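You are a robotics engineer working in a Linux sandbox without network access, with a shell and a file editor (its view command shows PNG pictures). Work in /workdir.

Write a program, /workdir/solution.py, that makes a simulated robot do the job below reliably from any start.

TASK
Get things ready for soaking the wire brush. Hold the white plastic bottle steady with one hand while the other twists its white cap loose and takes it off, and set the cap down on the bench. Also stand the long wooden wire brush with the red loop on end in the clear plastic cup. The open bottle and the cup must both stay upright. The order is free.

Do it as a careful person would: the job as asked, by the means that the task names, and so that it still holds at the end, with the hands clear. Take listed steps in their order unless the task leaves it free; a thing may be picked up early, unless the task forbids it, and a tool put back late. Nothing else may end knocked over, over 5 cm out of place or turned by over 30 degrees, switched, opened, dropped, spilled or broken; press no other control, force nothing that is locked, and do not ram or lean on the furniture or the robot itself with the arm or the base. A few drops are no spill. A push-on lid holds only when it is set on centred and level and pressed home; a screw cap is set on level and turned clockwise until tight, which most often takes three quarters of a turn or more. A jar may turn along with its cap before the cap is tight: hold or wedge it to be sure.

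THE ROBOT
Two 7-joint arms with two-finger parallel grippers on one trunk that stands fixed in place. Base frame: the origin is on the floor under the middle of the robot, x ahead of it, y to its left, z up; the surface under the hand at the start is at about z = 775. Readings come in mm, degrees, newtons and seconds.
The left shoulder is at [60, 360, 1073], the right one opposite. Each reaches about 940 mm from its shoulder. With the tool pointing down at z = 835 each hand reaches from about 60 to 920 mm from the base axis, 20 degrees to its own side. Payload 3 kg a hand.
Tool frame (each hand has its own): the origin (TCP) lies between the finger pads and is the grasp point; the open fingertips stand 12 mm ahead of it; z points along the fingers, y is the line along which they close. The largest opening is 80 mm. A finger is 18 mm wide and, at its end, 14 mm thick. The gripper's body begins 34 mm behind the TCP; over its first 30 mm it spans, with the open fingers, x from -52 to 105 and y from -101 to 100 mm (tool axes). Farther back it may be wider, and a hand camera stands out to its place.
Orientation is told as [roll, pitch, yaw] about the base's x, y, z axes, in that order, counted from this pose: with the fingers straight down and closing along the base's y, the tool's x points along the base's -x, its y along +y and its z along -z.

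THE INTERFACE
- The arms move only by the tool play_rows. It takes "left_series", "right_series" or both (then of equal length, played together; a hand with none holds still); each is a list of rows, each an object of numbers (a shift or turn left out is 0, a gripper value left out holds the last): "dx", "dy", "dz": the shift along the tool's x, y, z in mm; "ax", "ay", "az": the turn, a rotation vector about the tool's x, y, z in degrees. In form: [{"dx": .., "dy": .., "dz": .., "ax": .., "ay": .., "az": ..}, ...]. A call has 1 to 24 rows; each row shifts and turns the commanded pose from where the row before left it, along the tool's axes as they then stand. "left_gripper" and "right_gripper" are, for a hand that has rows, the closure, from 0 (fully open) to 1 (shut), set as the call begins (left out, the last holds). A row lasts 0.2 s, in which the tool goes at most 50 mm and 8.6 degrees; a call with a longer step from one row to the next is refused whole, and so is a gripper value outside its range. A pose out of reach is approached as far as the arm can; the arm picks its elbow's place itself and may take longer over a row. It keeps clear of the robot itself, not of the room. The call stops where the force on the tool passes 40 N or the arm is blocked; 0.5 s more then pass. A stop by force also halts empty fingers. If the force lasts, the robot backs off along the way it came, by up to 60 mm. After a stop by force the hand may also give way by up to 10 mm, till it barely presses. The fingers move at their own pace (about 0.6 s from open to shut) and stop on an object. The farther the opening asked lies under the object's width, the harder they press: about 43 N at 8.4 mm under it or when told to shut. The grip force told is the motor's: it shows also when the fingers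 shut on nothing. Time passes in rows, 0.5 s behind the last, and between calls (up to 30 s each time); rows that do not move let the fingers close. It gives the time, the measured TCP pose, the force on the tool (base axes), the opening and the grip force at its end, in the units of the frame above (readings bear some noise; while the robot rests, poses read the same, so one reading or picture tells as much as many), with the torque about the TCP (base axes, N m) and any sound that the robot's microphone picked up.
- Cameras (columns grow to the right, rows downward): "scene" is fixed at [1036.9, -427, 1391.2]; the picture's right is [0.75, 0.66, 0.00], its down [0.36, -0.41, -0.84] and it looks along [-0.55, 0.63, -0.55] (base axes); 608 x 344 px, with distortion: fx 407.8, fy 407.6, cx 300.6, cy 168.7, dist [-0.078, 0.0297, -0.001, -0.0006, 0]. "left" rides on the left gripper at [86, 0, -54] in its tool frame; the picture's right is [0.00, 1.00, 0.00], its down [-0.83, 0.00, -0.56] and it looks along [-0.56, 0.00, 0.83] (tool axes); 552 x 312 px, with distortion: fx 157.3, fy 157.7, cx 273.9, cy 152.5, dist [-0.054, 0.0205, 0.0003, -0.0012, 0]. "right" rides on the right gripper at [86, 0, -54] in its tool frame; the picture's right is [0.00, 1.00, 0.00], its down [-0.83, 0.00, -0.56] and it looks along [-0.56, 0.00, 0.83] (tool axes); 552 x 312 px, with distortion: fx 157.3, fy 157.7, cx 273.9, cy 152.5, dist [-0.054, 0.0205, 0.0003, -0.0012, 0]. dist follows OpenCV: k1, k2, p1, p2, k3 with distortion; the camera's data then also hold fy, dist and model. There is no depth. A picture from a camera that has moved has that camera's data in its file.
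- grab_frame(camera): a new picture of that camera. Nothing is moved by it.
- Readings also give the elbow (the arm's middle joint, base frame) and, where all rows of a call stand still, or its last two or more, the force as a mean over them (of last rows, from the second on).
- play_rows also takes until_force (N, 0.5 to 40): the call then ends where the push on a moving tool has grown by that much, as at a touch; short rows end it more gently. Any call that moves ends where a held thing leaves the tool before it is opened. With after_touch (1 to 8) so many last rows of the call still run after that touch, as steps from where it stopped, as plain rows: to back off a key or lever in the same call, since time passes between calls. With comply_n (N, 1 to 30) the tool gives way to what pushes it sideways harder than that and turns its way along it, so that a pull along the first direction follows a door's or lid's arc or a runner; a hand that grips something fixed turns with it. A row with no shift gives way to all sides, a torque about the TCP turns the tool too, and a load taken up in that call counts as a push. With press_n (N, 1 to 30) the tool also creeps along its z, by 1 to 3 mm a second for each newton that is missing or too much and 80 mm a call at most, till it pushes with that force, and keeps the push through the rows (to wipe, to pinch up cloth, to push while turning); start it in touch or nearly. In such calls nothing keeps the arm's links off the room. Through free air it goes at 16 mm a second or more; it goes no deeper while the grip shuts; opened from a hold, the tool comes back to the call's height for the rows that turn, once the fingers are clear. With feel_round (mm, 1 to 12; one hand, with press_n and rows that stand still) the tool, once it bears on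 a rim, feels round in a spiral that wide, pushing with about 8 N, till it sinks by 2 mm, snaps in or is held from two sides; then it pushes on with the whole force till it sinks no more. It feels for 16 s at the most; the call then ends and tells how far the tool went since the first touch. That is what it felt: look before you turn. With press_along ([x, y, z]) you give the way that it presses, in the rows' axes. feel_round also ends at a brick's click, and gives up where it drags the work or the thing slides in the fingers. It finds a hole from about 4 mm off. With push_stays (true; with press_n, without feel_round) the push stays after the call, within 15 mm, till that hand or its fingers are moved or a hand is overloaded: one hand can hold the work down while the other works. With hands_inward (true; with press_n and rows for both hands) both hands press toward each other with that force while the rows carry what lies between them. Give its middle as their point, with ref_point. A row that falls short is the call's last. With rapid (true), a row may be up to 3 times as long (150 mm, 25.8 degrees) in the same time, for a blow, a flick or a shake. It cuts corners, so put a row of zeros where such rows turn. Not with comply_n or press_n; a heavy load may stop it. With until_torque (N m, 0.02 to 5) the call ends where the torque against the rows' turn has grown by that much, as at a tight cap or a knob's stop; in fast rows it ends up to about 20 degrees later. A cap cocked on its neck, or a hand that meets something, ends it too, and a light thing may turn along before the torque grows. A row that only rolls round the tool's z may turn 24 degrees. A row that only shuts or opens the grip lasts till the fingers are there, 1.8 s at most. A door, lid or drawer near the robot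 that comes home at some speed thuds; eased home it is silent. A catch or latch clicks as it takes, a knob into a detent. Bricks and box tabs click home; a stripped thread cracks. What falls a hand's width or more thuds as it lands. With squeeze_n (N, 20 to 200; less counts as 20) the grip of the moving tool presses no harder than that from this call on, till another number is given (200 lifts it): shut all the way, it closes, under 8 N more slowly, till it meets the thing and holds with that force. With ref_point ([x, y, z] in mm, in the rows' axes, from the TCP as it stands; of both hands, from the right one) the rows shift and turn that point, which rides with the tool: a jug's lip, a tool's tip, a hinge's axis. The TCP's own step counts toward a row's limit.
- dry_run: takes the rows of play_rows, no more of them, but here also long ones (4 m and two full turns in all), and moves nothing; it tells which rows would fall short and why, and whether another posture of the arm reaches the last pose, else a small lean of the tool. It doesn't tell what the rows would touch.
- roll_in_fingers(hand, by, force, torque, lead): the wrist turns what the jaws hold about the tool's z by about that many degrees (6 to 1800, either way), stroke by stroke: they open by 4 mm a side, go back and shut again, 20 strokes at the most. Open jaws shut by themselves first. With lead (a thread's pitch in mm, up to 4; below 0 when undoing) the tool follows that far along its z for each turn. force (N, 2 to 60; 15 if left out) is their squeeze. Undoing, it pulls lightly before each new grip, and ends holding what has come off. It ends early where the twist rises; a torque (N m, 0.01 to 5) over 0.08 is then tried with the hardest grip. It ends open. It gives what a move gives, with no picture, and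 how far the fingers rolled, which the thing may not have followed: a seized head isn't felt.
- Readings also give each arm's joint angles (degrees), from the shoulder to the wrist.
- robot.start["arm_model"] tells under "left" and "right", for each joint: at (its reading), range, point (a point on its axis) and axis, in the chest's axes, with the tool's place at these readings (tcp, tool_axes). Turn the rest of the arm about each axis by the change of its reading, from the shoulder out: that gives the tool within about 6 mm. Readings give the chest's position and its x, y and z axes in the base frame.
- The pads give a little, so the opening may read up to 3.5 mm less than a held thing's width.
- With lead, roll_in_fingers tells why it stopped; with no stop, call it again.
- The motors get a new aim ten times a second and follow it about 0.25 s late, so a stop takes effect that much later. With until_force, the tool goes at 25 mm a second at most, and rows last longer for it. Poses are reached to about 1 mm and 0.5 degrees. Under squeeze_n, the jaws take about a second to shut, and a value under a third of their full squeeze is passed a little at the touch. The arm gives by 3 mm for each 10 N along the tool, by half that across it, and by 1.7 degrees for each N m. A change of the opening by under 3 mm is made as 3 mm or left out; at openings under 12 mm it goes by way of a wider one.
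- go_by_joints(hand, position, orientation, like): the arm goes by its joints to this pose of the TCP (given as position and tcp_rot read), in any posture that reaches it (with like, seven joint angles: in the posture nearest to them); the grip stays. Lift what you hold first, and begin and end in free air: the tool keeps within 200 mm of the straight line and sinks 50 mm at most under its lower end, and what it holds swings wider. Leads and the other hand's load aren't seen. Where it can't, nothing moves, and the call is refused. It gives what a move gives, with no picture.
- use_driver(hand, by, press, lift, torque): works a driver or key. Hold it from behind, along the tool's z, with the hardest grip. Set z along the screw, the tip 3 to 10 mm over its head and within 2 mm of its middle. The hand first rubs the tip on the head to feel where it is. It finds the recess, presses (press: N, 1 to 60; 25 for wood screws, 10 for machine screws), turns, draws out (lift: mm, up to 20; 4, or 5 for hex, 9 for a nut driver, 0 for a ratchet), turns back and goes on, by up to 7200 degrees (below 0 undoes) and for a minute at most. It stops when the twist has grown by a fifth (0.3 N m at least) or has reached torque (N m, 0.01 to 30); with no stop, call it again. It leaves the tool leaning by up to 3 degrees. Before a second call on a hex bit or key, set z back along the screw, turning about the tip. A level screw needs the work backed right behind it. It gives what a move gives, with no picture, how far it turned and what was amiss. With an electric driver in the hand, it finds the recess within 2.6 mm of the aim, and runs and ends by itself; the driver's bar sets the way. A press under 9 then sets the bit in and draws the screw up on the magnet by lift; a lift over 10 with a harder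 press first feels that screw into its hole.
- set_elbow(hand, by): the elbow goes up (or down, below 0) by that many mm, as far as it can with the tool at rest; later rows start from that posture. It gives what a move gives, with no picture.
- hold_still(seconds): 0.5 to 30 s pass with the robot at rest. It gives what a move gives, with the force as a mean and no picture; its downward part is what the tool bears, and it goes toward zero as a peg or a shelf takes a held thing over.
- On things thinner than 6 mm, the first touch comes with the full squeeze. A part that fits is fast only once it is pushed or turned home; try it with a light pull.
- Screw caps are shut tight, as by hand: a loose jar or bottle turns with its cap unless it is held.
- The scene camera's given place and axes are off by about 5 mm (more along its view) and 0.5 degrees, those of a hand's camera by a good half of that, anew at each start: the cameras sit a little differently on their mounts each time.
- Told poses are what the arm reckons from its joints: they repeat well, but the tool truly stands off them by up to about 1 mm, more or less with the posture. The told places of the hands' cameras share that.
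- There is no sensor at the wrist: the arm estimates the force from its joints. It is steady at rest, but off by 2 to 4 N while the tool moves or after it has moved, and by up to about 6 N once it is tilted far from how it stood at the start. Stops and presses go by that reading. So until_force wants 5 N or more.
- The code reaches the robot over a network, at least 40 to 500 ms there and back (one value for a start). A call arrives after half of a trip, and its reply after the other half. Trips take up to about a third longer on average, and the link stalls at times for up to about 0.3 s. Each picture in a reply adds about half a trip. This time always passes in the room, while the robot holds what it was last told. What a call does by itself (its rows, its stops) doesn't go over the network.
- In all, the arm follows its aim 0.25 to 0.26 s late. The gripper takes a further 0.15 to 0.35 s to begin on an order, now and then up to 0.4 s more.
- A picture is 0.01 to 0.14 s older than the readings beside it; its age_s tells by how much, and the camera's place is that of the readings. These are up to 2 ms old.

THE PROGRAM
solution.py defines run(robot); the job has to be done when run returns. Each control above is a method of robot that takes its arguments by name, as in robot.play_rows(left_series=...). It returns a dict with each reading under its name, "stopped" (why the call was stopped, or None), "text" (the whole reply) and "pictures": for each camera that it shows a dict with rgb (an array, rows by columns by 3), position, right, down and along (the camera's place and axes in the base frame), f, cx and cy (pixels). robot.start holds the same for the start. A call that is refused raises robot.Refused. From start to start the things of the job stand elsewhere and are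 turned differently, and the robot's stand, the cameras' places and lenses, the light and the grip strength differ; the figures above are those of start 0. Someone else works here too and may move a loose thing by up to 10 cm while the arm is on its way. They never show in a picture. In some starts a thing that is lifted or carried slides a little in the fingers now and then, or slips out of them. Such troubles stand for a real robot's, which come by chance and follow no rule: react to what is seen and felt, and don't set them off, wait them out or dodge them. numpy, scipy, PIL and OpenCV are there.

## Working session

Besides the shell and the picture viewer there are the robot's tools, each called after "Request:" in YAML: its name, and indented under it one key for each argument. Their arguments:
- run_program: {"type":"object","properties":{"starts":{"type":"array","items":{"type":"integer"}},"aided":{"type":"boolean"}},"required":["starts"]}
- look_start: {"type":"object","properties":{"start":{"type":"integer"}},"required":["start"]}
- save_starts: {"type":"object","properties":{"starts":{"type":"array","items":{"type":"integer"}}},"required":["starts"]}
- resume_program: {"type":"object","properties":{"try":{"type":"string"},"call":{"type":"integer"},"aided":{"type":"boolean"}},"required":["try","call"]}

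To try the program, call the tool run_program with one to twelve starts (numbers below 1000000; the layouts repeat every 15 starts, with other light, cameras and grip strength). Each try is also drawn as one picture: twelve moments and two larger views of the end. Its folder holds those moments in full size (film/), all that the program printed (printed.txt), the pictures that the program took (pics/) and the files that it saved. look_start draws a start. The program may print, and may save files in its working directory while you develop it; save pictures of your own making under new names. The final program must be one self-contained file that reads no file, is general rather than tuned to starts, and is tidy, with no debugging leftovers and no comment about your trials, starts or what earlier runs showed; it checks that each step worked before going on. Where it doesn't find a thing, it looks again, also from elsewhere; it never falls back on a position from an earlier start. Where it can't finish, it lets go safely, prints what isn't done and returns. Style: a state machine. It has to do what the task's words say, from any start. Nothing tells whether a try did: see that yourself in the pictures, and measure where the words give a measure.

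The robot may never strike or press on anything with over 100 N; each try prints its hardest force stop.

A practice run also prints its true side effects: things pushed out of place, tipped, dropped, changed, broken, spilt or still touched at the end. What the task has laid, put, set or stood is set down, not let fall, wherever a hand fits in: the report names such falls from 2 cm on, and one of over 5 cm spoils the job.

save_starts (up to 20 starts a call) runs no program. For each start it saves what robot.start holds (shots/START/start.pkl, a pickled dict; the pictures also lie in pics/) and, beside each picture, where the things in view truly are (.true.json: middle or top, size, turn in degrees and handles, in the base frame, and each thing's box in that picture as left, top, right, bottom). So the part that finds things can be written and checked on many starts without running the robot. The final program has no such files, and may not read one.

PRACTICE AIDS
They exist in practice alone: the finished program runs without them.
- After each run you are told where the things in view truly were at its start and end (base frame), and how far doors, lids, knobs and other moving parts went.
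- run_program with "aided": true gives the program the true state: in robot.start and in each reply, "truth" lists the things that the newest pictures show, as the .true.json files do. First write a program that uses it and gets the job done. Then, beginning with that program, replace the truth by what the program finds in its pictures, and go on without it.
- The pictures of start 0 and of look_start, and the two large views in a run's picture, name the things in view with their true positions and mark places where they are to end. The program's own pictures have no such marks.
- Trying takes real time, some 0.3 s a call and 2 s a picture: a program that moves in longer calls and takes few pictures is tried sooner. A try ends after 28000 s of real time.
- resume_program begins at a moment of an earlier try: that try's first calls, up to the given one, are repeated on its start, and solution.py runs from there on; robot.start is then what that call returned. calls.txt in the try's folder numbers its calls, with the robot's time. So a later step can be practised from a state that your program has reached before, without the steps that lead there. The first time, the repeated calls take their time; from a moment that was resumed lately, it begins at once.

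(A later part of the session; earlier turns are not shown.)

```bash
cd /workdir; wc -l src/*.py; cat src/80_job.py
```

```text
    82 src/10_geometry.py
   148 src/20_view.py
    96 src/30_round.py
   143 src/40_brush.py
   226 src/50_room.py
   107 src/60_arm.py
   501 src/65_plan.py
   195 src/70_hand.py
   572 src/80_job.py
  2070 total


# ---------------------------------------------------------------- the job

class State(Enum):
    PREPARE = auto()
    SURVEY = auto()
    CHOOSE = auto()
    MOVE_BOTTLE = auto()
    HOLD_BOTTLE = auto()
    UNSCREW = auto()
    RELEASE_BOTTLE = auto()
    SET_CAP_DOWN = auto()
    TAKE_CAP = auto()
    TIP_BRUSH = auto()
    PUSH_BRUSH = auto()
    DRAG_BRUSH = auto()
    TAKE_BRUSH = auto()
    PASS_BRUSH = auto()
    STAND_BRUSH = auto()
    LAY_BRUSH_DOWN = auto()
    RETURN_BOTTLE = auto()
    MOVE_CUP = auto()
    RETURN_CUP = auto()
    BACK_OFF = auto()
    CLEAR_HANDS = auto()
    FINISH = auto()


class Job:
    """The state machine. Each state is the method of its name and returns the next state.

    Every piece of work ends by clearing the hands and surveying the bench, whether it went well
    or not, and the next piece is chosen from what the survey shows.
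    """

    # rounds of (distance to the side, height, distances ahead) from which each hand looks over the bench
    LOOKOUTS = ((110, 1090, (380, 560, 740)), (10, 1130, (300, 470, 650)), (260, 1110, (340, 560, 760)))
    BRUSH_SEEN, BRUSH_SEEN_CLOSE = 0.14, 0.35
    WATCHED_LEG = 30.0
    MOST_STROKES, THREAD_LEAD, SHORTEST_THREAD = 14, 3.0, 270.0
    QUICK_TRIES, MOST_TRIES, MOST_SETBACKS = 3, 8, 40

    def __init__(self, robot):
        self.link = Link(robot)
        self.hands = {side: Hand(self.link, side) for side in SIDE}
        self.arms = [hand.arm for hand in self.hands.values()]
        self.scene = self.chosen = self.plan = self.holder = None
        self.cap_off = self.cap_set_down = False
        self.cap_turned = 0.0
        self.close_views = []
        self.visits, self.failures = Counter(), Counter()

    def run(self):
        state, setbacks = State.PREPARE, 0
        while state is not None:
            self.visits[state] += 1
            try:
                state = getattr(self, state.name.lower())()
            except Setback as setback:
                print(f"{state.name}: {setback}")
                self.failures[self.chosen] += 1
                setbacks += 1
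                if setbacks >= self.MOST_SETBACKS:
                    state = State.FINISH
                else:
                    state = State.BACK_OFF if self.failures[self.chosen] <= self.QUICK_TRIES else State.CLEAR_HANDS

    # ---- helpers

    def other(self, hand):
        return next(each for each in self.hands.values() if each is not hand)

    def carrier(self, name):
        return next((hand for hand in self.hands.values() if hand.load == name), None)

    def shape(self, name):
        return CUP if name == "cup" else OPEN_BOTTLE if self.cap_off else BOTTLE

    def look(self, hand):
        view = hand.look()
        view.hide(self.other(hand).spheres)
        return view

    def look_round(self):
        return [self.look(hand) for hand in self.hands.values()]

    def expect_in_place(self, views, needed=None):
        """Make sure that the bottle and the cup show nowhere but where they were, and that the needed one does."""
        scene = self.scene
        for name, beside in (("bottle", scene.cup), ("cup", scene.bottle)):
            thing, foot = self.shape(name), scene.foot(name)
            if foot is None:
                continue
            best, score = best_round(views, thing, scene.room.free_feet(foot, 120, beside))
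            if score > max(score_near(views, thing, foot) + 0.12, thing.enough + 0.06):
                self.scene = scene.changed(**{name: best})
                raise Setback(f"the {name} is {distance(best, foot):.0f} mm from where it was")
            best_there = score > 0.3 * thing.enough and distance(best, foot) < 15
            if name == needed and not best_there and not shows_round(views, thing, foot):
                self.scene = scene.changed(**{name: None})
                raise Setback(f"the {name} isn't seen where it was")

    def creep(self, hand, goal, needed=None):
        """Go to a pose: among the things gently and in short legs, with a look after each. Give the last views."""
        start = hand.pose
        shares = np.linspace(0, 1, 2 + int(np.linalg.norm(goal.p - start.p) / self.WATCHED_LEG))[1:]
        poses = [between(start, goal, share) for share in shares]
        high = list(itertools.takewhile(lambda pose: hand.lowest_at(pose) > OVER_ALL_THINGS, poses))
        hand.way_out.append(start)
        for pose in poses[max(len(high) - 1, 0):]:
            hand.move(pose, step=20, gently=hand.lowest_at(pose) <= OVER_ALL_THINGS)
            views = self.look_round()
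            self.expect_in_place(views, needed)
        return views

    def enter(self, route):
        """Bring a hand to its route's gate; give the hand, and the route with the postures that the arm will take."""
        hand = self.hands[route.arm.side]
        hand.enter(route)
        if route.lead:
            route = next(find_routes(self.scene, [hand.arm], [(0, route.poses)], route.opening, posture=hand.posture),
                         None)
            if route is None:
                raise Setback(f"the {hand.side} arm has come to a posture that leaves it no room")
        return hand, route

    def come_near(self, route, target, needed=None):
        """Bring a hand to the first pose past its route's gate, watched by the other; give it and both views."""
        hand, route = self.enter(route)
        watcher = self.other(hand)
        shapes = [route.arm.spheres(posture, route.opening) for posture in route.postures]
        if hand.load == "brush":
            shapes[0] = np.vstack([shapes[0], as_spheres(place(compose(hand.pose, hand.grip), BRUSH_SHAPE))])
        watch = next(watch_routes(self.scene, watcher.arm, watcher.pose, watcher.posture, target, shapes), None)
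        watcher.open(80)
        if watch is not None:
            watcher.advance(watch.poses[-1], step=30)
        return hand, self.creep(hand, route.poses[1], needed)

    def follow(self, name, views, poses):
        """See the bottle or the cup again, and give these poses put right; a slight difference is met half way."""
        foot = self.scene.foot(name)
        shift = refine_round(views, self.shape(name), foot)[0] - foot
        shift = shift / 2 if np.linalg.norm(shift) < 5 else shift
        self.scene = self.scene.changed(**{name: foot + shift})
        return [shifted(pose, shift) for pose in poses]

    def approach(self, name):
        """Come near the bottle or the cup; give the hand and the plan's further poses put right."""
        hand, views = self.come_near(self.plan, self.scene.foot(name) + 90 * UP, name)
        return hand, self.follow(name, views, self.plan.poses[2:])

    def shift(self, name):
        """Carry the bottle or the cup just over the bench; it is set down wherever the way ends."""
        hand, (take, put, over) = self.approach(name)
        self.creep(hand, take, name)
        hand.shut_on(f"{name}'s top")
        self.scene = self.scene.moved(name, self.scene.foot(name) + put.p - take.p)
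        try:
            for pose in (take, put):
                hand.move(raised(pose, 8), step=6)
                hand.expect_grip(f"{name}'s top")
        finally:
            hand.feel_to(Pose(at_height(hand.pose.p, take.p[2] - 3), take.R), 8)
            hand.let_go(CAP_OPENING)
            hand.way_out = [Pose(at_height(hand.pose.p, over.p[2]), over.R)]
        return State.CLEAR_HANDS

    def follow_brush(self, views, poses):
        """See the lying brush again, and give these poses put right by as much as it lies off."""
        before = self.scene.brush
        brush, score = refit_lying_brush(views, before)
        righted = [compose(compose(brush, inverse(before)), pose) for pose in poses]
        alike = distance(righted[0].p, poses[0].p) < 10 and lie_of(brush) is lie_of(before)
        if score < self.BRUSH_SEEN_CLOSE or not alike:
            self.close_views = views
            raise Setback("the brush isn't seen as it lay")
        self.scene.brush = brush
        return righted

    def come_over_brush(self):
        """Come down to just over the lying brush; give the hand and the plan's further poses put right."""
        hand, _ = self.come_near(self.plan, place(self.scene.brush, KNOT))
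        poses = self.plan.poses[2:]
        for height in (100, 25):
            poses = self.follow_brush(self.creep(hand, raised(poses[0], height)), poses)
        return hand, poses

    def straddle_brush(self, hand, grasp):
        """Lower the open fingers round the brush, and give its pose in the tool frame."""
        hand.move(raised(grasp, 20), gently=True)
        if hand.feel_to(grasp, 8) > 4:
            raise Setback("the fingers met something above the bench")
        self.follow_brush(self.look_round(), [grasp])
        return compose(inverse(hand.pose), self.scene.brush)

    def see_brush_in(self, hand, views):
        """Measure how the brush lies in a hand, and tell by what angle that differs from the belief."""
        hand.expect_grip("brush")
        believed = compose(hand.pose, hand.grip)
        brush, score = fit_brush(views, believed, inverse(hand.grip).p, (3, 1.5, 2, 4, 9, 5), believed.R)
        if score < self.BRUSH_SEEN_CLOSE:
            raise Setback(f"the brush isn't seen in the {hand.side} hand")
        hand.grip = compose(inverse(hand.pose), brush)
        return np.degrees(np.arccos(min(brush.R[:, 0] @ believed.R[:, 0], 1)))

    # ---- looking and choosing

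    def prepare(self):
        for hand in self.hands.values():
            hand.open(80)
            first = hand.look()
            hand.park()
            hand.mount_error += find_mount_error([first, hand.look()])
        return State.SURVEY

    def survey(self):
        before, views = self.scene, []
        for aside, height, aheads in self.LOOKOUTS:
            for side, hand in self.hands.items():
                hand = self.other(hand) if hand.load else hand
                hand.open(80)
                for ahead in aheads:
                    lookout = Pose(np.array([ahead, SIDE[side] * aside, height], float), DOWN)
                    hand.move(hand.arm.gate(lookout, height), step=30)
                    views.append(self.look(hand))
                hand.park()
            self.scene = self.read_bench(views)
            if not self.missing():
                break
        self.close_views = []
        if before is not None and self.scene.differs_from(before):
            self.failures.clear()
        return State.CHOOSE

    def read_bench(self, views):
        room = Room(views)
        before = self.scene or Scene(room, {})
        scene = Scene(room, before.homes)
        scene.bottle = find_round(views, self.shape("bottle"), room.free_feet(), before.bottle)
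        scene.cup = find_round(views, CUP, room.free_feet(beside=scene.bottle), before.cup)
        if self.cap_off and not self.carrier("cap"):
            scene.cap = find_round(views, CAP, room.free_feet(beside=scene.bottle))
        if not self.carrier("brush"):
            lying, score = find_brush(views + self.close_views, room)
            standing, rival = (None, 0) if scene.cup is None else find_brush_in(views, scene.cup)
            if rival > max(score, self.BRUSH_SEEN):
                scene.brush_in_cup = standing
            elif score > self.BRUSH_SEEN:
                scene.brush = lying
        room.finish(*scene.blocks())
        return scene

    def missing(self):
        scene = self.scene
        found = {"bottle": scene.bottle is not None, "cup": scene.cup is not None,
                 "cap": scene.cap is not None or not self.cap_off or self.carrier("cap"),
                 "brush": scene.brush is not None or scene.brush_in_cup or self.carrier("brush")}
        return [name for name in found if not found[name]]

    def choose(self):
        """Go on with the first thing to do that has a plan; each failure moves on to the next best plan."""
        for state, plans in self.things_to_do():
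            if self.visits[state] < self.MOST_TRIES:
                best = list(itertools.islice(plans, self.failures[state] + 1))
                if best:
                    self.chosen, self.plan = state, best[self.failures[state] % len(best)]
                    return state
        return State.FINISH if all(hand.parked for hand in self.hands.values()) else State.CLEAR_HANDS

    def may_take_cap(self):
        return self.scene.cap is not None and self.visits[State.SET_CAP_DOWN] < self.MOST_TRIES / 2

    def may_take_brush(self):
        return max(self.visits[State.TAKE_BRUSH], self.visits[State.STAND_BRUSH]) < self.MOST_TRIES

    def things_to_do(self):
        """Yield the states that would bring the job on, each with its plans, the preferred first."""
        scene, arms = self.scene, self.arms
        if hand := self.carrier("cap"):
            for least in (12, 5):
                yield State.SET_CAP_DOWN, cap_routes(scene, hand.arm, hand.pose, hand.posture, least)
            return
        if hand := self.carrier("brush"):
            yield from self.things_to_do_with_brush(hand)
            return
        if scene.bottle is not None and not self.cap_off:
            yield State.HOLD_BOTTLE, hold_routes(scene, arms, 10)
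            yield State.MOVE_BOTTLE, room_making_routes(scene, arms, "bottle", hold_routes)
            yield State.HOLD_BOTTLE, hold_routes(scene, arms, 4)
        if self.may_take_cap() and not self.cap_set_down:
            yield State.TAKE_CAP, cap_taking_routes(scene, arms)
        if scene.brush is not None and scene.cup is not None and self.may_take_brush():
            if scene.astray("bottle") and any(brush_routes(scene.restored("bottle"), arms, 14)):
                yield State.RETURN_BOTTLE, homing_routes(scene, arms, "bottle")
            yield from self.ways_to_get_brush()
        for name, state in (("cup", State.RETURN_CUP), ("bottle", State.RETURN_BOTTLE)):
            if scene.astray(name):
                yield state, homing_routes(scene, arms, name)

    def ways_to_get_brush(self):
        """With room to spare first; then after putting other things of the job aside; then in a tight spot."""
        scene, arms = self.scene, self.arms
        for least in (14, 9, 5, 2):
            if lie_of(scene.brush) is ON_EDGE:
                yield State.TIP_BRUSH, tipping_routes(scene, arms, least)
            if not scene.astray("cup"):
                yield State.TAKE_BRUSH, take_routes(scene, arms, least)
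            elif any(take_routes(scene, arms, least)):
                yield State.RETURN_CUP, homing_routes(scene, arms, "cup")
            yield State.PUSH_BRUSH, push_routes(scene, arms, least, take_routes)
            if least < 14:
                yield State.DRAG_BRUSH, drag_routes(scene, arms, least)
                if self.may_take_cap() and any(brush_routes(scene.changed(cap=None), arms, least)):
                    yield State.TAKE_CAP, cap_taking_routes(scene, arms)
                if scene.bottle is not None and any(brush_routes(scene.changed(bottle=None), arms, least)):
                    yield State.MOVE_BOTTLE, room_making_routes(scene, arms, "bottle",
                                                                lambda *at: brush_routes(*at[:2], least))
            if least < 9:
                yield State.PUSH_BRUSH, push_routes(scene, arms, least + 3, pinch_routes)
                yield State.MOVE_CUP, cup_clearing_routes(scene, arms, least + 3)

    def things_to_do_with_brush(self, hand):
        """Carry it low from where it is; once the hand is parked and the bench surveyed, it may also be swung."""
        scene, taker, start = self.scene, self.other(hand), (hand.pose, hand.posture)
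        if scene.cup is not None and self.failures[State.STAND_BRUSH] + self.failures[State.PASS_BRUSH] < 4:
            for start, least in itertools.product((start, ()) if hand.parked else (start,), (14, 10, 7)):
                yield State.STAND_BRUSH, stand_routes(scene, hand.arm, hand.grip, least, *start)
                yield State.PASS_BRUSH, pass_plans(scene, hand.arm, taker.arm, hand.grip, least, *start)
        if hand.parked:
            yield State.LAY_BRUSH_DOWN, lay_routes(scene, hand.arm, hand.grip)

    # ---- making room

    def move_bottle(self):
        return self.shift("bottle")

    def move_cup(self):
        return self.shift("cup")

    return_bottle, return_cup = move_bottle, move_cup

    # ---- the bottle

    def hold_bottle(self):
        hand, poses = self.approach("bottle")
        for pose in poses:
            self.creep(hand, pose, "bottle")
        self.holder = hand
        hand.shut_on("bottle")
        self.scene.bottle = at_height(hand.pose.p + (HOLD_SHORT + 2) * heading(yaw_of(hand.pose)), BENCH)
        return State.UNSCREW

    def unscrew(self):
        """Twist stroke by stroke; once the cap may be free, try after each whether it lifts off."""
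        hand, held = self.other(self.holder), self.holder.pose
        route = next(twist_routes(self.scene, self.arms, self.plan), None)
        if route is None:
            raise Setback("there is no room to twist the cap")
        hand.way_out.clear()
        hand.enter(route)
        hand.advance(route.poses[1], step=20)
        over, begin = self.follow("bottle", [self.look(hand)], route.poses[1:3])
        hand.advance(begin, gently=True, via=[over])
        rise = self.THREAD_LEAD * STROKE / 360
        for stroke in range(self.MOST_STROKES):
            hand.shut_on("cap")
            self.holder.expect_grip("bottle")
            stopped = hand.play([{"az": -STROKE / 10, "dz": -rise / 10}] * 10 + [{}])
            if stopped:
                raise Setback(f"the twist was {stopped}")
            self.cap_turned += STROKE
            turned = hand.pose
            if self.cap_turned > self.SHORTEST_THREAD and hand.feel_to(raised(turned, 18), 9) < 3 and hand.grips("cap"):
                self.holder.expect_grip("bottle")
                self.cap_off, hand.load = True, "cap"
                hand.move(raised(turned, CAP_LIFT), step=10)
                hand.way_out.clear()
                return State.RELEASE_BOTTLE
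            hand.open(CAP_OPENING)
            if not self.holder.is_at(held, 2):
                self.holder.move(held, step=2)
            hand.move(raised(begin, min((stroke + 1) * rise, 3)))
        raise Setback("the cap doesn't come off")

    def release_bottle(self):
        hand = self.holder
        hand.open(80)
        hand.leave(keep=1)
        route = next(exit_routes(self.scene, hand.arm, hand.pose, hand.posture, self.other(hand).spheres), None)
        if route is None:
            raise Setback("the hand with the cap has to leave first")
        hand.move(route.poses[-1])
        hand.way_out.clear()
        self.holder = None
        hand.park()
        self.other(hand).expect_grip("cap")
        return State.CHOOSE

    def set_cap_down(self):
        hand = self.carrier("cap")
        _, over, down = self.plan.poses
        hand.move(over, step=20)
        hand.expect_grip("cap")
        self.creep(hand, raised(down, 10))
        hand.lower_to(raised(down, -10))
        hand.expect_grip("cap")
        if hand.pose.p[2] > down.p[2] + 6:
            raise Setback("the cap met something above the bench")
        hand.let_go(CAP_OPENING)
        self.cap_set_down = True
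        hand.move(raised(down, 18), gently=True)
        if not shows_round([self.look(hand)], CAP, at_height(down.p, BENCH), within=11):
            hand.shut_on("cap")
            self.cap_set_down, hand.load = False, "cap"
            raise Setback("the cap clings to the fingers")
        return State.CLEAR_HANDS

    def take_cap(self):
        """Take up a cap that is in the way, or that got to the bench without being set down."""
        hand, _ = self.come_near(self.plan, self.scene.cap)
        take = self.plan.poses[-1]
        views = self.creep(hand, raised(take, 35))
        seen = find_round(views, CAP, square_grid(self.scene.cap, 4, 4))
        if seen is None:
            raise Setback("the cap isn't seen where it was")
        hand.move(shifted(raised(take, 30), seen - self.scene.cap), gently=True)
        hand.move(shifted(take, seen - self.scene.cap), gently=True)
        hand.shut_on("cap")
        self.scene.cap, self.cap_set_down = None, False
        return self.lift(hand, "cap")

    def lift(self, hand, name):
        """Lift what a hand has gripped, once the watching hand is out of the way."""
        self.other(hand).leave()
        hand.load = name
        hand.leave(keep=1)
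        hand.way_out.clear()
        hand.expect_grip(name)
        if name == "brush" and by_loop_end(hand.grip):
            self.see_brush_in(hand, [hand.look()])
        return State.CHOOSE

    # ---- the brush

    def push_brush(self):
        hand, (begin, end) = self.come_over_brush()
        hand.move(begin, gently=True)
        hand.advance(end, gently=True)
        return State.CLEAR_HANDS

    tip_brush = push_brush

    def drag_brush(self):
        hand, (pinch, end, _) = self.come_over_brush()
        self.straddle_brush(hand, pinch)
        try:
            hand.shut_on("brush")
            hand.move(raised(end, 1.5), gently=True, via=[raised(pinch, 1.5)])
        finally:
            hand.let_go(BRUSH_OPENING)
            hand.way_out = [raised(hand.pose, LIFT)]
        return State.CLEAR_HANDS

    def take_brush(self):
        hand, (grasp,) = self.come_over_brush()
        hand.grip = self.straddle_brush(hand, grasp)
        hand.shut_on("brush with its loop" if by_loop_end(hand.grip) else "brush")
        self.scene.brush = None
        self.failures[State.STAND_BRUSH] = self.failures[State.PASS_BRUSH] = 0
        return self.lift(hand, "brush")

    def pass_brush(self):
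        offer, take = self.plan
        giver, _ = self.enter(offer)
        taker = self.other(giver)
        _, offered, *way_back = offer.poses
        grasp = compose(inverse(compose(offered, giver.grip)), take.poses[-1])
        giver.move(offered)
        taker.enter(take)
        taker.advance(take.poses[1])
        views, goal = [giver.look()], take.poses[-1]
        for back in (90, 50):
            taker.advance(shifted(goal, -back * goal.R[:, 2]), step=15)
            views.append(taker.look())
            self.see_brush_in(giver, views)
            goal = compose(compose(giver.pose, giver.grip), grasp)
            if angle_between(goal.R, take.poses[-1].R) > 20:
                raise Setback("the brush has turned in the fingers")
        taker.move(shifted(goal, -50 * goal.R[:, 2]), step=10)
        taker.advance(goal, gently=True)
        taker.shut_on("brush")
        taker.load, taker.grip = "brush", inverse(grasp)
        taker.way_out, giver.way_out = [], way_back[::-1]
        giver.open(BRUSH_OPENING)
        giver.park()
        taker.expect_grip("brush")
        self.see_brush_in(taker, [taker.look()])
        return State.CHOOSE

    def stand_brush(self):
        planned = self.carrier("brush").grip
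        hand, _ = self.come_near(self.plan, self.scene.cup + 60 * UP, "cup")
        over, inside, back = self.plan.poses[2:]
        hand.advance(over, step=12)
        views = self.look_round()
        self.expect_in_place(views, "cup")
        if self.see_brush_in(hand, views) > 6:
            raise Setback("the brush has turned in the fingers")
        shift = inside.R @ (place(planned, BRUSH_TIP) - place(hand.grip, BRUSH_TIP))
        hand.move(shifted(over, shift), step=8)
        self.creep(hand, shifted(inside, shift + 18 * UP), "cup")
        hand.feel_to(shifted(inside, shift - 12 * UP))
        self.expect_in_place(self.look_round(), "cup")
        hand.expect_grip("brush")
        hand.let_go(PASS_OPENING)
        hand.way_out = [raised(back, 170)]
        hand.move(shifted(back, shift), step=4)
        return State.CLEAR_HANDS

    def lay_brush_down(self):
        hand, _ = self.come_near(self.plan, self.plan.poses[-1].p)
        down = self.plan.poses[-1]
        self.creep(hand, raised(down, 40))
        hand.lower_to(raised(down, -15))
        hand.let_go(BRUSH_OPENING)
        return State.CLEAR_HANDS

    # ---- after a piece of work

    def back_off(self):
        """After a setback with a thing in hand, draw back and choose anew without carrying it away."""
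        self.link.call("hold_still", seconds=1.0)
        hand = next((hand for hand in self.hands.values() if hand.load and hand.grips(hand.load)), None)
        if hand is None or self.holder is not None:
            return State.CLEAR_HANDS
        other = self.other(hand)
        other.open(other.opening)
        other.park()
        hand.leave()
        return State.CHOOSE

    def clear_hands(self):
        """Take both hands out of the work, the one on the bottle last; what is carried stays held."""
        for hand in sorted(self.hands.values(), key=lambda hand: (hand is self.holder, hand.load is not None)):
            if hand.load is None or not hand.grips(hand.load):
                hand.open(hand.opening)
            hand.park()
        self.holder = None
        return State.SURVEY

    def finish(self):
        """Let go of anything that stands on the bench, and tell what isn't done."""
        for hand in self.hands.values():
            if hand.load is None and not hand.parked:
                with suppress(Setback):
                    hand.open(hand.opening)
        scene = self.scene
        done = {"the bottle is not seen upright": scene and scene.bottle is not None,
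                "the bottle is not back in its place": not (scene and scene.astray("bottle")),
                "the cup is not back in its place": not (scene and scene.astray("cup")),
                "the cap is not off": self.cap_off,
                "the cap is not seen on the bench": scene and scene.cap is not None,
                "the brush is not in the cup": scene and scene.brush_in_cup}
        left = [text for text in done if not done[text]]
        left += [f"the {hand.load} found no place to be put down" for hand in self.hands.values() if hand.load]
        print("Not done: " + "; ".join(left) if left else "Done.")


def run(robot):
    Job(robot).run()
```

```bash
cd /workdir; cat src/40_brush.py src/50_room.py; cat dev/replay.py; cat tmp/e1.py tmp/e6.py
```

```text
# ---------------------------------------------------------------- finding the brush

# The brush's own frame: x runs from its middle to the bristle end, z is up as it lies face up.
BRUSH_TIP = np.array([104.0, -5.0, 7.0])
STICK_END = np.array([104.0, 1.0, 7.0])
KNOT = np.array([-24.6, 12.1, 15.0])
LABEL = np.array([4.0, 3.4, 13.0])
BRISTLES = np.array([72.0, -13.5, 7.0])
LOOP = CubicSpline(np.arange(11), [
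    (-30.7, 8.8, 15.8), (-45.9, 2.8, 15.8), (-62, 1.5, 15.3), (-74.8, 1.3, 14.2), (-83.3, 1.3, 13.8),
    (-90.2, -2.6, 11.8), (-91, -11.2, 7.5), (-80, -16.6, 4.5), (-64.1, -15.4, 7.3), (-49, -7.9, 14),
    (-29.8, 6.3, 14.9)])
BRUSH_SHAPE = np.vstack([box_points((-104, -6, 1), (104, 8, 13), 16), box_points((45, -21, 1), (95, -6, 13), 25),
                         LOOP(np.arange(11)), KNOT + ring(6, 3, 4)])
# the ways in which it rests on a bench: on its back, on its knot and its bristles, and with the bristles up
FACE_UP = IDENTITY
OVERTURNED = Pose(np.array([0.0, 1.5, 18.0]), turn("x", 168))
ON_EDGE = Pose(np.array([0.0, -8.5, 12.5]), turn("x", -63))
LIES = (FACE_UP, OVERTURNED, ON_EDGE)


def brush_marks():
    """The marks on the brush's face and on its back: a colour cue, with points that show it (weight over 0) or not."""
    t = np.linspace(0, 10, 41)
    cord, aside = LOOP(t), np.cross(LOOP(t, 1), UP)
    aside *= 6 / np.linalg.norm(aside, axis=1, keepdims=True)
    red = np.vstack([cord, KNOT + ring(3.5, 0, 8)])
    bare = np.vstack([cord + aside, cord - aside, KNOT + ring(10, 0, 12)])
    bare = bare[cKDTree(red[:, :2]).query(bare[:, :2])[0] > 5.5]
    not_red = np.vstack([bare, red[np.abs(red[:, 1] - 1) < 3] * [1, 1, 0]])

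    def patch(middle, half, margin):
        inside = np.array(list(itertools.product(np.linspace(-1, 1, 5), (-1, 0, 1), [0])))
        rim = inside[np.abs(inside).max(1) == 1]
        return middle + inside * half, middle + rim * half + margin * np.trunc(rim)

    def mark(cue, share, inside, outside):
        weights = np.r_[np.full(len(inside), 1 / len(inside)), np.full(len(outside), -0.7 / len(outside))]
        return cue, np.vstack([inside, outside]), share * weights

    face = [mark("red", 0.65, red, bare), mark("yellow", 0.35, *patch(LABEL, (7, 3.5, 0), 4.7))]
    back = [mark("red", 0.4, red[red[:, 1] < -10], not_red[not_red[:, 0] < -45]),
            mark("red", 0.3, red[red[:, 1] > 10], not_red[not_red[:, 0] > -45]),
            mark("brass", 0.3, *patch(BRISTLES, (20, 3.5, 0), 8))]
    return face, back


BRUSH_MARKS = brush_marks()


def lie_of(brush):
    return max(LIES, key=lambda lie: lie.R[2] @ brush.R[2])


def brush_scores(views, poses, softness):
    """How well the views show the loop, the label and the bristles of a brush at each of these poses."""
    found, seen = np.zeros((2, len(poses.p)))
    for view, (from_behind, marks) in itertools.product(views, enumerate(BRUSH_MARKS)):
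        these = (((view.origin - poses.p) * poses.R[:, :, 2]).sum(1) < 0) == from_behind
        detail = view.detail(poses.R[0] @ KNOT + poses.p[0])
        for cue, points, weights in marks if these.any() else ():
            uv = view.project(points @ poses.R[these].transpose(0, 2, 1) + poses.p[these, None])
            picture = blur(getattr(view, cue) * view.open, max(softness * detail, 0.4))
            found[these] += detail ** 2 * sample(picture, uv) @ weights
            seen[these] += detail ** 2 * (0.1 + sample(view.open, uv)) @ np.maximum(weights, 0)
    return found / seen


def fit_brush(views, guess, pivot, scatter, axes):
    """The brush pose near a guess that the views bear out best, and its score.

    scatter is how far it may be off, as shifts along and turns about these axes through its point pivot.
    """
    random = np.random.default_rng(0)
    scatter = np.array(scatter, float)
    mean, shape = np.zeros(6), np.eye(6)
    for softness in (3, 3, 2, 2, 1.5, 1, 0.5, 0.5, 0, 0, 0, 0):
        tries = mean + np.vstack([np.zeros(6), random.normal(size=(900, 6))]) @ shape.T
        R = Rotation.from_rotvec(tries[:, 3:] * scatter[3:] @ axes.T, degrees=True).as_matrix() @ guess.R
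        p = place(guess, pivot) + tries[:, :3] * scatter[:3] @ axes.T - R @ pivot
        scores = brush_scores(views, Pose(p, R), softness)
        order = np.argsort(0.004 * scores.max() * (tries ** 2).sum(1) - scores)[:50]
        mean = tries[order].mean(0)
        shape = np.linalg.cholesky(0.7 * np.cov(tries[order].T) + 0.3 * shape @ shape.T)
    return Pose(p[order[0]], R[order[0]]), scores[order[0]]


def fit_lying_brush(views, guess, shift, swing):
    return fit_brush(views, guess, KNOT, (shift, shift, 0, 0, 0, swing), np.eye(3))


def refit_lying_brush(views, brush):
    """Fit a lying brush anew from close by, where face up and on edge can be told apart; give its pose and score."""
    flat = compose(brush, inverse(lie_of(brush)))
    lies = (OVERTURNED,) if lie_of(brush) is OVERTURNED else (FACE_UP, ON_EDGE)
    return max((fit_lying_brush(views, compose(flat, lie), 3, 2.5) for lie in lies), key=lambda fit: fit[1])


def joint_score(views, brush, marks):
    """A score for a brush that is nothing unless each of the marks shows."""
    each = [mean_cue(views, cue, place(brush, points)) @ weights / weights[weights > 0].sum()
            for cue, points, weights in marks]
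    return 0.7 * np.prod(np.maximum(each, 0)) ** (1 / len(each))


def find_brush(views, room):
    """The best pose of the brush lying on the bench, and its score; overturned, it has to show all its marks."""
    step, yaws, fits = 3.0, np.arange(0, 360, 5), []
    for lie in LIES:
        marks = BRUSH_MARKS[lie is OVERTURNED]
        pivot = place(lie, [-40, 0, 12])
        cells = square_grid(BENCH_MIDDLE + pivot[2] * UP, BENCH_SPAN + 60, step)
        size = int(round(np.sqrt(len(cells))))
        scores = np.zeros((len(yaws), size, size), np.float32)
        for cue, points, weights in marks:
            plan = blur(mean_cue(views, cue, cells).reshape(size, size), 0.7)
            for i, yaw in enumerate(yaws):
                spots = np.round((place(lie, points) - pivot) @ turn("z", yaw).T / step).astype(int)
                middle = np.abs(spots).max()
                pattern = np.zeros((2 * middle + 1,) * 2, np.float32)
                np.add.at(pattern, (middle + spots[:, 0], middle + spots[:, 1]), weights)
                scores[i] += cv2.filter2D(plan, -1, pattern, borderType=cv2.BORDER_CONSTANT)
        best_yaw = yaws[scores.argmax(0).ravel()]
        lying_low = np.all([room.top(cells + along * heading(best_yaw)) < BENCH + 50 for along in (-40, 40, 110)], 0)
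        for i in peaks(cells, scores.max(0).ravel() * lying_low, 3, 30):
            R = turn("z", best_yaw[i])
            brush, score = fit_lying_brush(views, compose(Pose(cells[i] - R @ pivot, R), lie), 4, 5)
            fits.append((brush, joint_score(views, brush, marks) if lie is OVERTURNED else score))
    return max(fits, key=lambda fit: fit[1])


def find_brush_in(views, cup):
    """The best pose of the brush standing on its bristle end in the cup, against the rim, and its score."""
    angles = np.array(list(itertools.product(range(0, 360, 10), (9, 13, 17, 21, 25), range(0, 360, 30))))
    lean_to, lean, spin = angles.T
    R = turn("z", lean_to) @ turn("y", 90 + lean) @ turn("x", spin)
    tips = cup + 3 * UP + (30 - 107 * np.tan(np.radians(lean)))[:, None] * heading(lean_to)
    p = tips - R @ STICK_END
    best = peaks(R @ KNOT + p, brush_scores(views, Pose(p, R), 4), 3, 15)
    fits = (fit_brush(views, Pose(p[i], R[i]), KNOT, (3, 3, 3, 12, 3, 3), R[i]) for i in best)
    return max(fits, key=lambda fit: fit[1])


# ---------------------------------------------------------------- what stands in the way

class Block(namedtuple("Block", "pose half rounding top")):
    """An upright solid on the bench: a rectangle of these half sides with rounded corners."""

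    def corners(self):
        way = heading(np.arange(7.5, 360, 15))
        rim = place(self.pose, np.sign(way) * (np.r_[self.half, 0] - self.rounding) + self.rounding * way)
        return np.vstack([rim * [1, 1, 0] + z * UP for z in (BENCH, self.top)])

    def gap(self, points):
        """How far these points are from it in the plan."""
        out = np.abs((points - self.pose.p) @ self.pose.R)[..., :2] - self.half + self.rounding
        return np.maximum(np.linalg.norm(np.maximum(out, 0), axis=-1) - self.rounding, 0)


def cylinder(foot, radius, top):
    return Block(Pose(at_height(foot, 0), np.eye(3)), np.array([radius, radius]), radius, top)


class Room:
    """A map of what stands on the bench, apart from the things of the job."""

    CELL = 5.0
    CORNER = np.array([150.0, -650.0, BENCH])
    SHAPE = (200, 260, 50)
    SPOOL_TOP, CANISTER_TOP, LID_TOP = 841.0, 827.0, 917.0
    # blocks round the middle of the dryer's lid (x from, x to, half width, top): its looks, and what to keep out of
    DRYER_LOOKS = ((-115, 119, 108, 917), (-119, 138, 119, 835), (110, 160, 119, 821), (140, 174, 119, 802),
                   (110, 160, 44, 890))
    DRYER_BULK = ((-129, 130, 126, 917), (110, 183, 127, 841), (110, 164, 48, 895))

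    def __init__(self, views):
        self.views = views
        index = np.stack(np.meshgrid(*map(np.arange, self.SHAPE[:2]), [0], indexing="ij"), -1)[:, :, 0]
        self.cells = self.CORNER + self.CELL * index
        wood = ndimage.binary_opening(mean_cue(views, "wood", self.cells) > 0.5, np.ones((8, 8)))
        self.bench = convex_mask(self.SHAPE[:2], np.argwhere(wood)[:, ::-1])
        self.blocks = self._dryer() + self._spools()
        self.height = self._heights(self.blocks)
        self.open_bench = (self.bench & (self.height == BENCH)).astype(np.float32)
        self.field = self.free = None

    def finish(self, things, brush):
        """Add the small clutter, given the blocks that the job's round things and its lying brush take up."""
        self.blocks += self._canisters(things + brush)
        for view in self.views:
            own = view.covered_by(things, 3) | view.covered_by(brush, 3) & (view.warmth > 0.4)
            view.strange = view.open * ~(own | view.covered_by(self.blocks, 3))
            view.bare = np.maximum(view.wood, own)
        clutter = self._carve()
        self.height = np.maximum(self._heights(self.blocks), clutter)
        levels = BENCH + self.CELL * np.arange(self.SHAPE[2], dtype=np.float32)
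        solid = clutter[..., None] > levels + 0.5
        self.field = ndimage.distance_transform_edt(~solid).astype(np.float32) * self.CELL - self.CELL / 2
        for block in self.blocks:
            gap = block.gap(self.cells).astype(np.float32)[..., None]
            self.field = np.minimum(self.field, np.hypot(gap, np.maximum(levels - block.top, 0)))
        bare = ndimage.binary_closing(mean_cue(self.views, "bare", self.cells) > 0.4, np.ones((3, 3)))
        self.free = ndimage.distance_transform_edt(bare & self.bench & (self.height == BENCH)) * self.CELL

    def free_feet(self, centre=BENCH_MIDDLE, span=BENCH_SPAN, beside=None):
        """Places round a centre, on the bench and outside the dryer and the spools, where a thing may stand."""
        feet = square_grid(at_height(centre, BENCH), span, 8)
        feet = feet[self._look_up(self.open_bench, feet) > 0.5]
        return feet if beside is None else feet[np.linalg.norm(feet - beside, axis=1) > 52]

    def top(self, points):
        return self._look_up(self.height, points)

    def bare_round(self, points):
        """How far the bench is bare round these points."""
        return self._look_up(self.free, points)

    def clearance(self, points):
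        return self._look_up(self.field, points)

    def _look_up(self, table, points):
        index = np.moveaxis((points - self.CORNER) / self.CELL, -1, 0)[:table.ndim]
        return ndimage.map_coordinates(table, index, order=1, mode="nearest")

    def _heights(self, blocks):
        height = np.full(self.SHAPE[:2], BENCH)
        for block in blocks:
            height = np.maximum(height, (block.gap(self.cells) == 0) * block.top)
        return height

    def _level(self, z):
        return self.cells + (z - BENCH) * UP

    def _in_all(self, cue, z, wanted=True):
        """Cells of a level where no view speaks against the cue, or against its absence."""
        values, seen = np.array([view.read(cue, self._level(z)) for view in self.views]).transpose(1, 0, 2, 3)
        return (((values > 0.5) == wanted) | (seen == 0)).all(0) & (seen.sum(0) > 0)

    @staticmethod
    def _blocks_at(sizes, rounding, x, y, yaw):
        R = turn("z", yaw)
        return [Block(Pose(R[:, 0] * (low + high) / 2 + [x, y, 0], R), np.array([(high - low) / 2, half]),
                      rounding, top) for low, high, half, top in sizes]

    def _dryer(self):
        """The dryer is found by its big dark lid, and then fitted by its outline against the wood."""
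        lid = (self._in_all("wood", self.LID_TOP, wanted=False) & self.bench).astype(np.float32)
        offsets = np.moveaxis(np.mgrid[-42:43, -42:43], 0, -1) * self.CELL
        fits = []
        for yaw in np.arange(-44, 45, 2):
            reach = np.abs(offsets @ turn("z", yaw)[:2, :2]).max(-1)
            inside, outside = reach < 116, (reach > 116) & (reach < 140)
            scores = cv2.filter2D(lid, -1, inside / inside.sum() - 0.5 * outside / outside.sum())
            fits.append((scores.max(), yaw, scores.argmax()))
        score, yaw, cell = max(fits)
        if score < 0.5:
            return []
        warm = [ramp(view.warmth, 0.2, 0.8) for view in self.views]
        edges = [(blur(cue, 4) - cue) * cv2.erode(view.open, np.ones((11, 11))) for view, cue in zip(self.views, warm)]

        def fit(where):
            blocks = self._blocks_at(self.DRYER_LOOKS, 14, *where)
            return sum(edge[view.covered_by(blocks)].sum() for view, edge in zip(self.views, edges))

        best = np.r_[self.cells.reshape(-1, 3)[cell, :2], yaw]
        for step, way in itertools.product((4, 2, 1), np.diag([1, 1, 0.4])):
            best = max((best + k * step * way for k in range(-3, 4)), key=fit)
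        return self._blocks_at(self.DRYER_BULK, 3, *best)

    def _discs(self, inner, outer, radius, apart):
        """Places of the discs of this radius where one cue lies inside another."""
        reach = np.hypot(*np.mgrid[-12:13, -12:13]) * self.CELL
        disc, rim = reach < radius - 4, (reach > radius + 6) & (reach < radius + 18)
        inside, outside = (cv2.filter2D(cue, -1, k / k.sum()) for cue, k in ((inner, disc), (outer, rim)))
        scores = np.where(self.bench & (inside > 0.6) & (outside > 0.6), inside + outside, -np.inf)
        points = self.cells.reshape(-1, 3)
        return points[peaks(points, scores.ravel(), 16, apart)]

    def _spools(self):
        dark, card = (mean_cue(self.views, cue, self._level(self.SPOOL_TOP)) for cue in ("dark", "wood"))
        return [cylinder(foot, 101, self.SPOOL_TOP) for foot in self._discs(dark, np.minimum(card, 1 - dark), 27, 175)]

    def _canisters(self, things):
        white = self._in_all("white", self.CANISTER_TOP).astype(np.float32)
        fits = [refine_round(self.views, CANISTER_LID, foot) for foot in self._discs(white, 1 - white, 22, 42)
                if all(block.gap(foot) > 12 for block in self.blocks + things)]
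        return [cylinder(foot, 23, self.CANISTER_TOP) for foot, score in fits if score > CANISTER_LID.enough]

    def _carve(self):
        """Heights of whatever hides the wood from every camera and is nothing known."""
        height = np.full(self.SHAPE[:2], BENCH)
        standing = ndimage.binary_erosion(self.bench, iterations=3)
        for z in np.arange(BENCH + 4, 855, 8):
            witnesses = sum(view.read("strange", self._level(z))[0] for view in self.views)
            standing &= self._in_all("wood", z, wanted=False) & (witnesses > 1.5)
            height[standing] = z + 4
        return ndimage.grey_dilation(ndimage.grey_opening(height, 2), 3)


class Scene:
    """The room and where the things of the job are; a thing that is nowhere on the bench is None.

    brush is the pose of the lying brush and brush_in_cup that of the standing one; homes tells, by
    name, where a thing stood before the robot moved it.
    """

    LEEWAY = 40.0

    def __init__(self, room, homes, bottle=None, cup=None, brush=None, cap=None, brush_in_cup=None):
        self.room, self.homes = room, homes
        self.bottle, self.cup, self.brush, self.cap, self.brush_in_cup = bottle, cup, brush, cap, brush_in_cup

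    def changed(self, **places):
        return Scene(**{**vars(self), **places})

    def differs_from(self, other):
        """Whether a thing that both scenes hold is clearly elsewhere."""
        mine, theirs = ([scene.bottle, scene.cup, scene.brush and scene.brush.p] for scene in (self, other))
        return any(a is not None and b is not None and distance(a, b) > 15 for a, b in zip(mine, theirs))

    def foot(self, name):
        return getattr(self, name)

    def home(self, name):
        return self.homes.get(name, self.foot(name))

    def astray(self, name):
        return self.foot(name) is not None and distance(self.foot(name), self.home(name)) > self.LEEWAY

    def moved(self, name, foot):
        return self.changed(homes={**self.homes, name: self.home(name)}, **{name: foot})

    def restored(self, name):
        return self.moved(name, self.home(name)) if self.astray(name) else self

    def off_way_home(self, name, points):
        """How far these points are, in the plan, from the line on which a thing goes back home."""
        if self.foot(name) is None:
            return np.full(len(points), np.inf)
        return cKDTree(np.linspace(self.foot(name), self.home(name), 20)[:, :2]).query(points[:, :2])[0]

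    def _posts(self):
        """Upright cylinders: name, foot, radius, bottom, top."""
        posts = [("bottle", self.bottle, *size) for size in ((38, BENCH, 885), (28, 885, 905), (18, 905, 937))]
        posts += [("cup", self.cup, *size) for size in ((34, BENCH, 820), (40, 820, 886))]
        posts += [("cap", self.cap, 18, BENCH, 792)]
        for spot in place(self.brush_in_cup, [(x, -2, 9) for x in (-25, -55, -85)]) if self.brush_in_cup else ():
            posts += [("cup", spot, 27, spot[2] - 20, spot[2] + 25)]
        return [post for post in posts if post[1] is not None]

    def blocks(self):
        """The blocks that the round things take up, and that of the lying brush."""
        brush = [] if self.brush is None else [Block(shifted(self.brush, -5 * self.brush.R[:, 1]),
                                                     np.array([105, 17]), 8, BENCH + 21)]
        return [cylinder(foot, radius, top) for _, foot, radius, _, top in self._posts()], brush

    def clearance(self, points, skip=()):
        """How far these points are from everything but the bench top and the things named in skip."""
        gaps = [self.room.clearance(points), np.hypot(points[..., 0], points[..., 1]) - TRUNK_RADIUS]
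        for name, foot, radius, bottom, top in self._posts():
            if name not in skip:
                out = np.linalg.norm((points - foot)[..., :2], axis=-1) - radius
                gaps.append(np.hypot(np.maximum(out, 0), points[..., 2] - np.clip(points[..., 2], bottom, top)))
        if self.brush is not None and "brush" not in skip:
            local = (points - self.brush.p) @ self.brush.R
            gaps.append(np.linalg.norm(np.maximum(np.abs(local - [0, 0, 10]) - [104, 20, 11], 0), axis=-1))
        return np.minimum.reduce(gaps)
exec(open('/workdir/dev/crop.py').read()); _sheet=sheet
exec(open('/workdir/dev/draw.py').read().split("if __na"+"me__")[0].replace("exec(open('/workdir/dev/data.py').read()); ",""))
def views_of(run,ns,ds=None):
    ds=ds or load(run); err=calib(ds); V=[]
    for n in ns:
        d=ds[n-1]; v=mk(d,err[d['cam']]); o=HANDS[d['cam']=='left']
        v.hide(ARMS[HANDS.index(o)].spheres(np.array(d['read'][o+'_joint angles']),d['read'][o+'_finger_gap'])); V.append(v)
    return V
def scene_at(run,i,cap_off=True,carried=None):
    j=Job.__new__(Job); j.cap_off=cap_off; j.scene=None; j.close_views=[]; j.visits=Counter({State.TAKE_BRUSH:1}); j.brush_stood=True; j.carrier=lambda n:n==carried
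    sc=j.read_bench(views_of(run,survey_shots(run)[i])); return sc
def first(g): return next(iter(g),None)
exec(open('/workdir/dev/replay.py').read())
def crop_at(V,p,half,S,cue=None):
    out=[]
    for v in V:
        c=v.project(np.array(p,float)); src=np.asarray(v.rgb,np.uint8) if cue is None else np.repeat((np.clip(cue(v),0,1)*255).astype(np.uint8)[...,None],3,2)
        im=cv2.getRectSubPix(np.ascontiguousarray(src),(2*half,2*half),tuple(map(float,np.clip(c,0,[551,311]))))
        out.append(cv2.resize(im,None,fx=S,fy=S,interpolation=cv2.INTER_CUBIC))
    return out
if __name__=='__main__':
    run='runs/042_start220'; V=views_of(run,range(5,11))
    cup=np.array([837,-40,775.]); print([round(float(score_near([v],CUP,cup)),2) for v in V],score_near(V,CUP,cup))
    r=Room(V); F=r.free_feet(); print(np.linalg.norm(F-cup,axis=1).min(), [(b.pose.p,b.half,b.top) for b in r.blocks])
    _sheet('tmp/e1.png',crop_at(V,cup+55*UP,60,2)+crop_at(V,cup+55*UP,60,2,lambda v:v.pallor+.2),6)
# brush candidates by lie in surveys
exec(open('/workdir/dev/replay.py').read())
F=[]; _f=fit_lying_brush
def fit_lying_brush(*a):
    r=_f(*a); F.append((r[0],r[1],[mean_cue(a[0],c,place(r[0],p))@w/w[w>0].sum() for c,p,w in BRUSH_MARKS[lie_of(r[0]) is OVERTURNED]])); return r
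jobs=[]
for run in sorted(glob.glob('runs/042*')): jobs+=[(run,None)]
for run in ('runs/038_start121','runs/038_start129'): jobs+=[(run,None)]
for run,_ in jobs[int(sys.argv[1])::2]:
    ds=load(run); S=survey_shots(run); log=open(run+'/log.txt').read(); 
    ev=re.findall(r'^(== survey|!!.*left the tool)',log,re.M); n=-1; pick={len(S)-1}
    for e in ev:
        if e.startswith('=='): n+=1
        else: pick.add(n+1)
    if run.endswith('210'): pick.add(2)
    if run.endswith('211'): pick|={5,11,12,13}
    for i in sorted(pick):
        V=views_of(run,S[i][:6],ds); F.clear(); room=Room(V); find_brush(V,room); k=int(run.split('start')[1])%15
        cup=find_round(V,CUP,room.free_feet()); St=find_brush_in(V,cup)[1] if cup is not None else -1
        o=[max(F[:3],key=lambda f:f[1]),max(F[3:6],key=lambda f:min(f[2])),max(F[6:],key=lambda f:f[1])]
        print(run[5:],i,*[f"| {f[1]:.2f} {f[0].p[:2].round()} {np.round(f[2],2).tolist()}" for f in o],f'| in {St:.2f}',flush=True)
```

```bash
cd /workdir; grep -n "==\|!!\|stopped" runs/044_start310/log.txt | head -80; ls runs/044_start310; cat runs/044_start310/printed.txt | tail
```

```text
1:== prepare
10:== survey
43:== choose
45:== hold_bottle
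104:== unscrew
137:== release_bottle
144:== choose
146:== set_cap_down
178:   165s play_rows left [480.1  -0.2 788.3] F=[-0.8 -2.   0.8] gap=32.4  G stopped in row 11 (left hand): the force on the tool changed
186:== clear_hands
191:== survey
226:== choose
228:== drag_brush
287:== clear_hands
294:== survey
329:== choose
331:== take_brush
376:!! the brush isn't seen as it lay
378:== back_off
381:== clear_hands
389:== survey
424:== choose
426:== take_brush
480:   476s play_rows right [ 712.2 -133.6  866.3] F=[-0.4  0.  -0.1] gap=3.6   stopped in row 8 (right hand): the held thing left the tool;
481:!! the right hand was stopped in row 8 (right hand): the held thing left the tool; the commanded pose is now the measured one
483:== back_off
486:== clear_hands
492:== survey
526:== choose
528:== push_brush
575:== clear_hands
584:== survey
619:== choose
621:== take_brush
681:== choose
683:== stand_brush
686:   691s play_rows right [ 814.1  -19.8 1117.2] F=[-1.3 -3.1 -0.5] gap=0.0 L3=37  stopped in row 4 (right hand): the held thing left the tool;
687:!! the right hand was stopped in row 4 (right hand): the held thing left the tool; the commanded pose is now the measured one
689:== back_off
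692:== clear_hands
696:== survey
790:== choose
792:== finish
calls.txt
film
film.png
log.txt
pics
printed.txt
shot_001_left.pkl
shot_002_left.pkl
shot_003_right.pkl
shot_004_right.pkl
shot_005_left.pkl
shot_006_left.pkl
shot_007_left.pkl
shot_008_right.pkl
shot_009_right.pkl
shot_010_right.pkl
shot_011_left.pkl
shot_012_right.pkl
shot_013_left.pkl
shot_014_right.pkl
shot_015_left.pkl
shot_016_right.pkl
shot_017_left.pkl
shot_018_right.pkl
shot_019_left.pkl
shot_020_right.pkl
shot_021_left.pkl
shot_022_right.pkl
shot_023_left.pkl
shot_024_right.pkl
shot_025_left.pkl
shot_026_right.pkl
shot_027_left.pkl
shot_028_right.pkl
shot_029_left.pkl
shot_030_right.pkl
shot_031_left.pkl
shot_032_left.pkl
shot_033_right.pkl
shot_034_left.pkl
shot_035_right.pkl
shot_036_left.pkl
shot_037_right.pkl
shot_038_left.pkl
shot_039_right.pkl
shot_040_left.pkl
shot_041_right.pkl
shot_042_left.pkl
shot_043_right.pkl
shot_044_left.pkl
shot_045_left.pkl
shot_046_left.pkl
shot_047_left.pkl
shot_048_right.pkl
shot_049_right.pkl
shot_050_right.pkl
shot_051_left.pkl
shot_052_right.pkl
shot_053_left.pkl
shot_054_right.pkl
shot_055_left.pkl
shot_056_right.pkl
shot_057_left.pkl
shot_058_right.pkl
shot_059_left.pkl
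shot_060_right.pkl
shot_061_left.pkl
shot_062_right.pkl
shot_063_left.pkl
shot_064_right.pkl
shot_065_left.pkl
shot_066_right.pkl
shot_067_left.pkl
shot_068_left.pkl
shot_069_left.pkl
shot_070_right.pkl
shot_071_right.pkl
shot_072_right.pkl
shot_073_left.pkl
shot_074_right.pkl
shot_075_left.pkl
shot_076_right.pkl
shot_077_left.pkl
shot_078_right.pkl
shot_079_left.pkl
shot_080_right.pkl
shot_081_left.pkl
shot_082_right.pkl
shot_083_left.pkl
shot_084_right.pkl
shot_085_left.pkl
shot_086_right.pkl
shot_087_left.pkl
shot_088_left.pkl
shot_089_left.pkl
shot_090_right.pkl
shot_091_right.pkl
shot_092_right.pkl
shot_093_left.pkl
shot_094_right.pkl
shot_095_left.pkl
shot_096_right.pkl
shot_097_left.pkl
shot_098_right.pkl
shot_099_left.pkl
shot_100_right.pkl
shot_101_left.pkl
shot_102_right.pkl
shot_103_left.pkl
shot_104_right.pkl
shot_105_left.pkl
shot_106_right.pkl
shot_107_left.pkl
shot_108_right.pkl
shot_109_left.pkl
shot_110_left.pkl
shot_111_left.pkl
shot_112_right.pkl
shot_113_right.pkl
shot_114_right.pkl
shot_115_left.pkl
shot_116_right.pkl
shot_117_left.pkl
shot_118_right.pkl
shot_119_left.pkl
shot_120_right.pkl
shot_121_left.pkl
shot_122_right.pkl
shot_123_left.pkl
shot_124_right.pkl
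shot_125_left.pkl
shot_126_right.pkl
shot_127_left.pkl
shot_128_right.pkl
shot_129_left.pkl
shot_130_left.pkl
shot_131_left.pkl
shot_132_right.pkl
shot_133_right.pkl
shot_134_right.pkl
shot_135_left.pkl
shot_136_right.pkl
shot_137_left.pkl
shot_138_right.pkl
shot_139_left.pkl
shot_140_right.pkl
shot_141_left.pkl
shot_142_right.pkl
shot_143_left.pkl
shot_144_right.pkl
shot_145_left.pkl
shot_146_right.pkl
shot_147_left.pkl
shot_148_right.pkl
shot_149_left.pkl
shot_150_right.pkl
shot_151_right.pkl
shot_152_left.pkl
shot_153_left.pkl
shot_154_left.pkl
shot_155_right.pkl
shot_156_right.pkl
shot_157_right.pkl
shot_158_left.pkl
shot_159_left.pkl
shot_160_left.pkl
shot_161_right.pkl
shot_162_right.pkl
shot_163_right.pkl
shot_164_left.pkl
shot_165_left.pkl
shot_166_left.pkl
shot_167_right.pkl
shot_168_right.pkl
shot_169_right.pkl
solution.py
hold_bottle unscrew release_bottle set_cap_down drag_brush take_brush TAKE_BRUSH: the brush isn't seen as it lay
back_off take_brush TAKE_BRUSH: the right hand was stopped in row 8 (right hand): the held thing left the tool; the commanded pose is now the measured one
back_off push_brush take_brush stand_brush STAND_BRUSH: the right hand was stopped in row 4 (right hand): the held thing left the tool; the commanded pose is now the measured one
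back_off Not done: the brush is not in the cup
```

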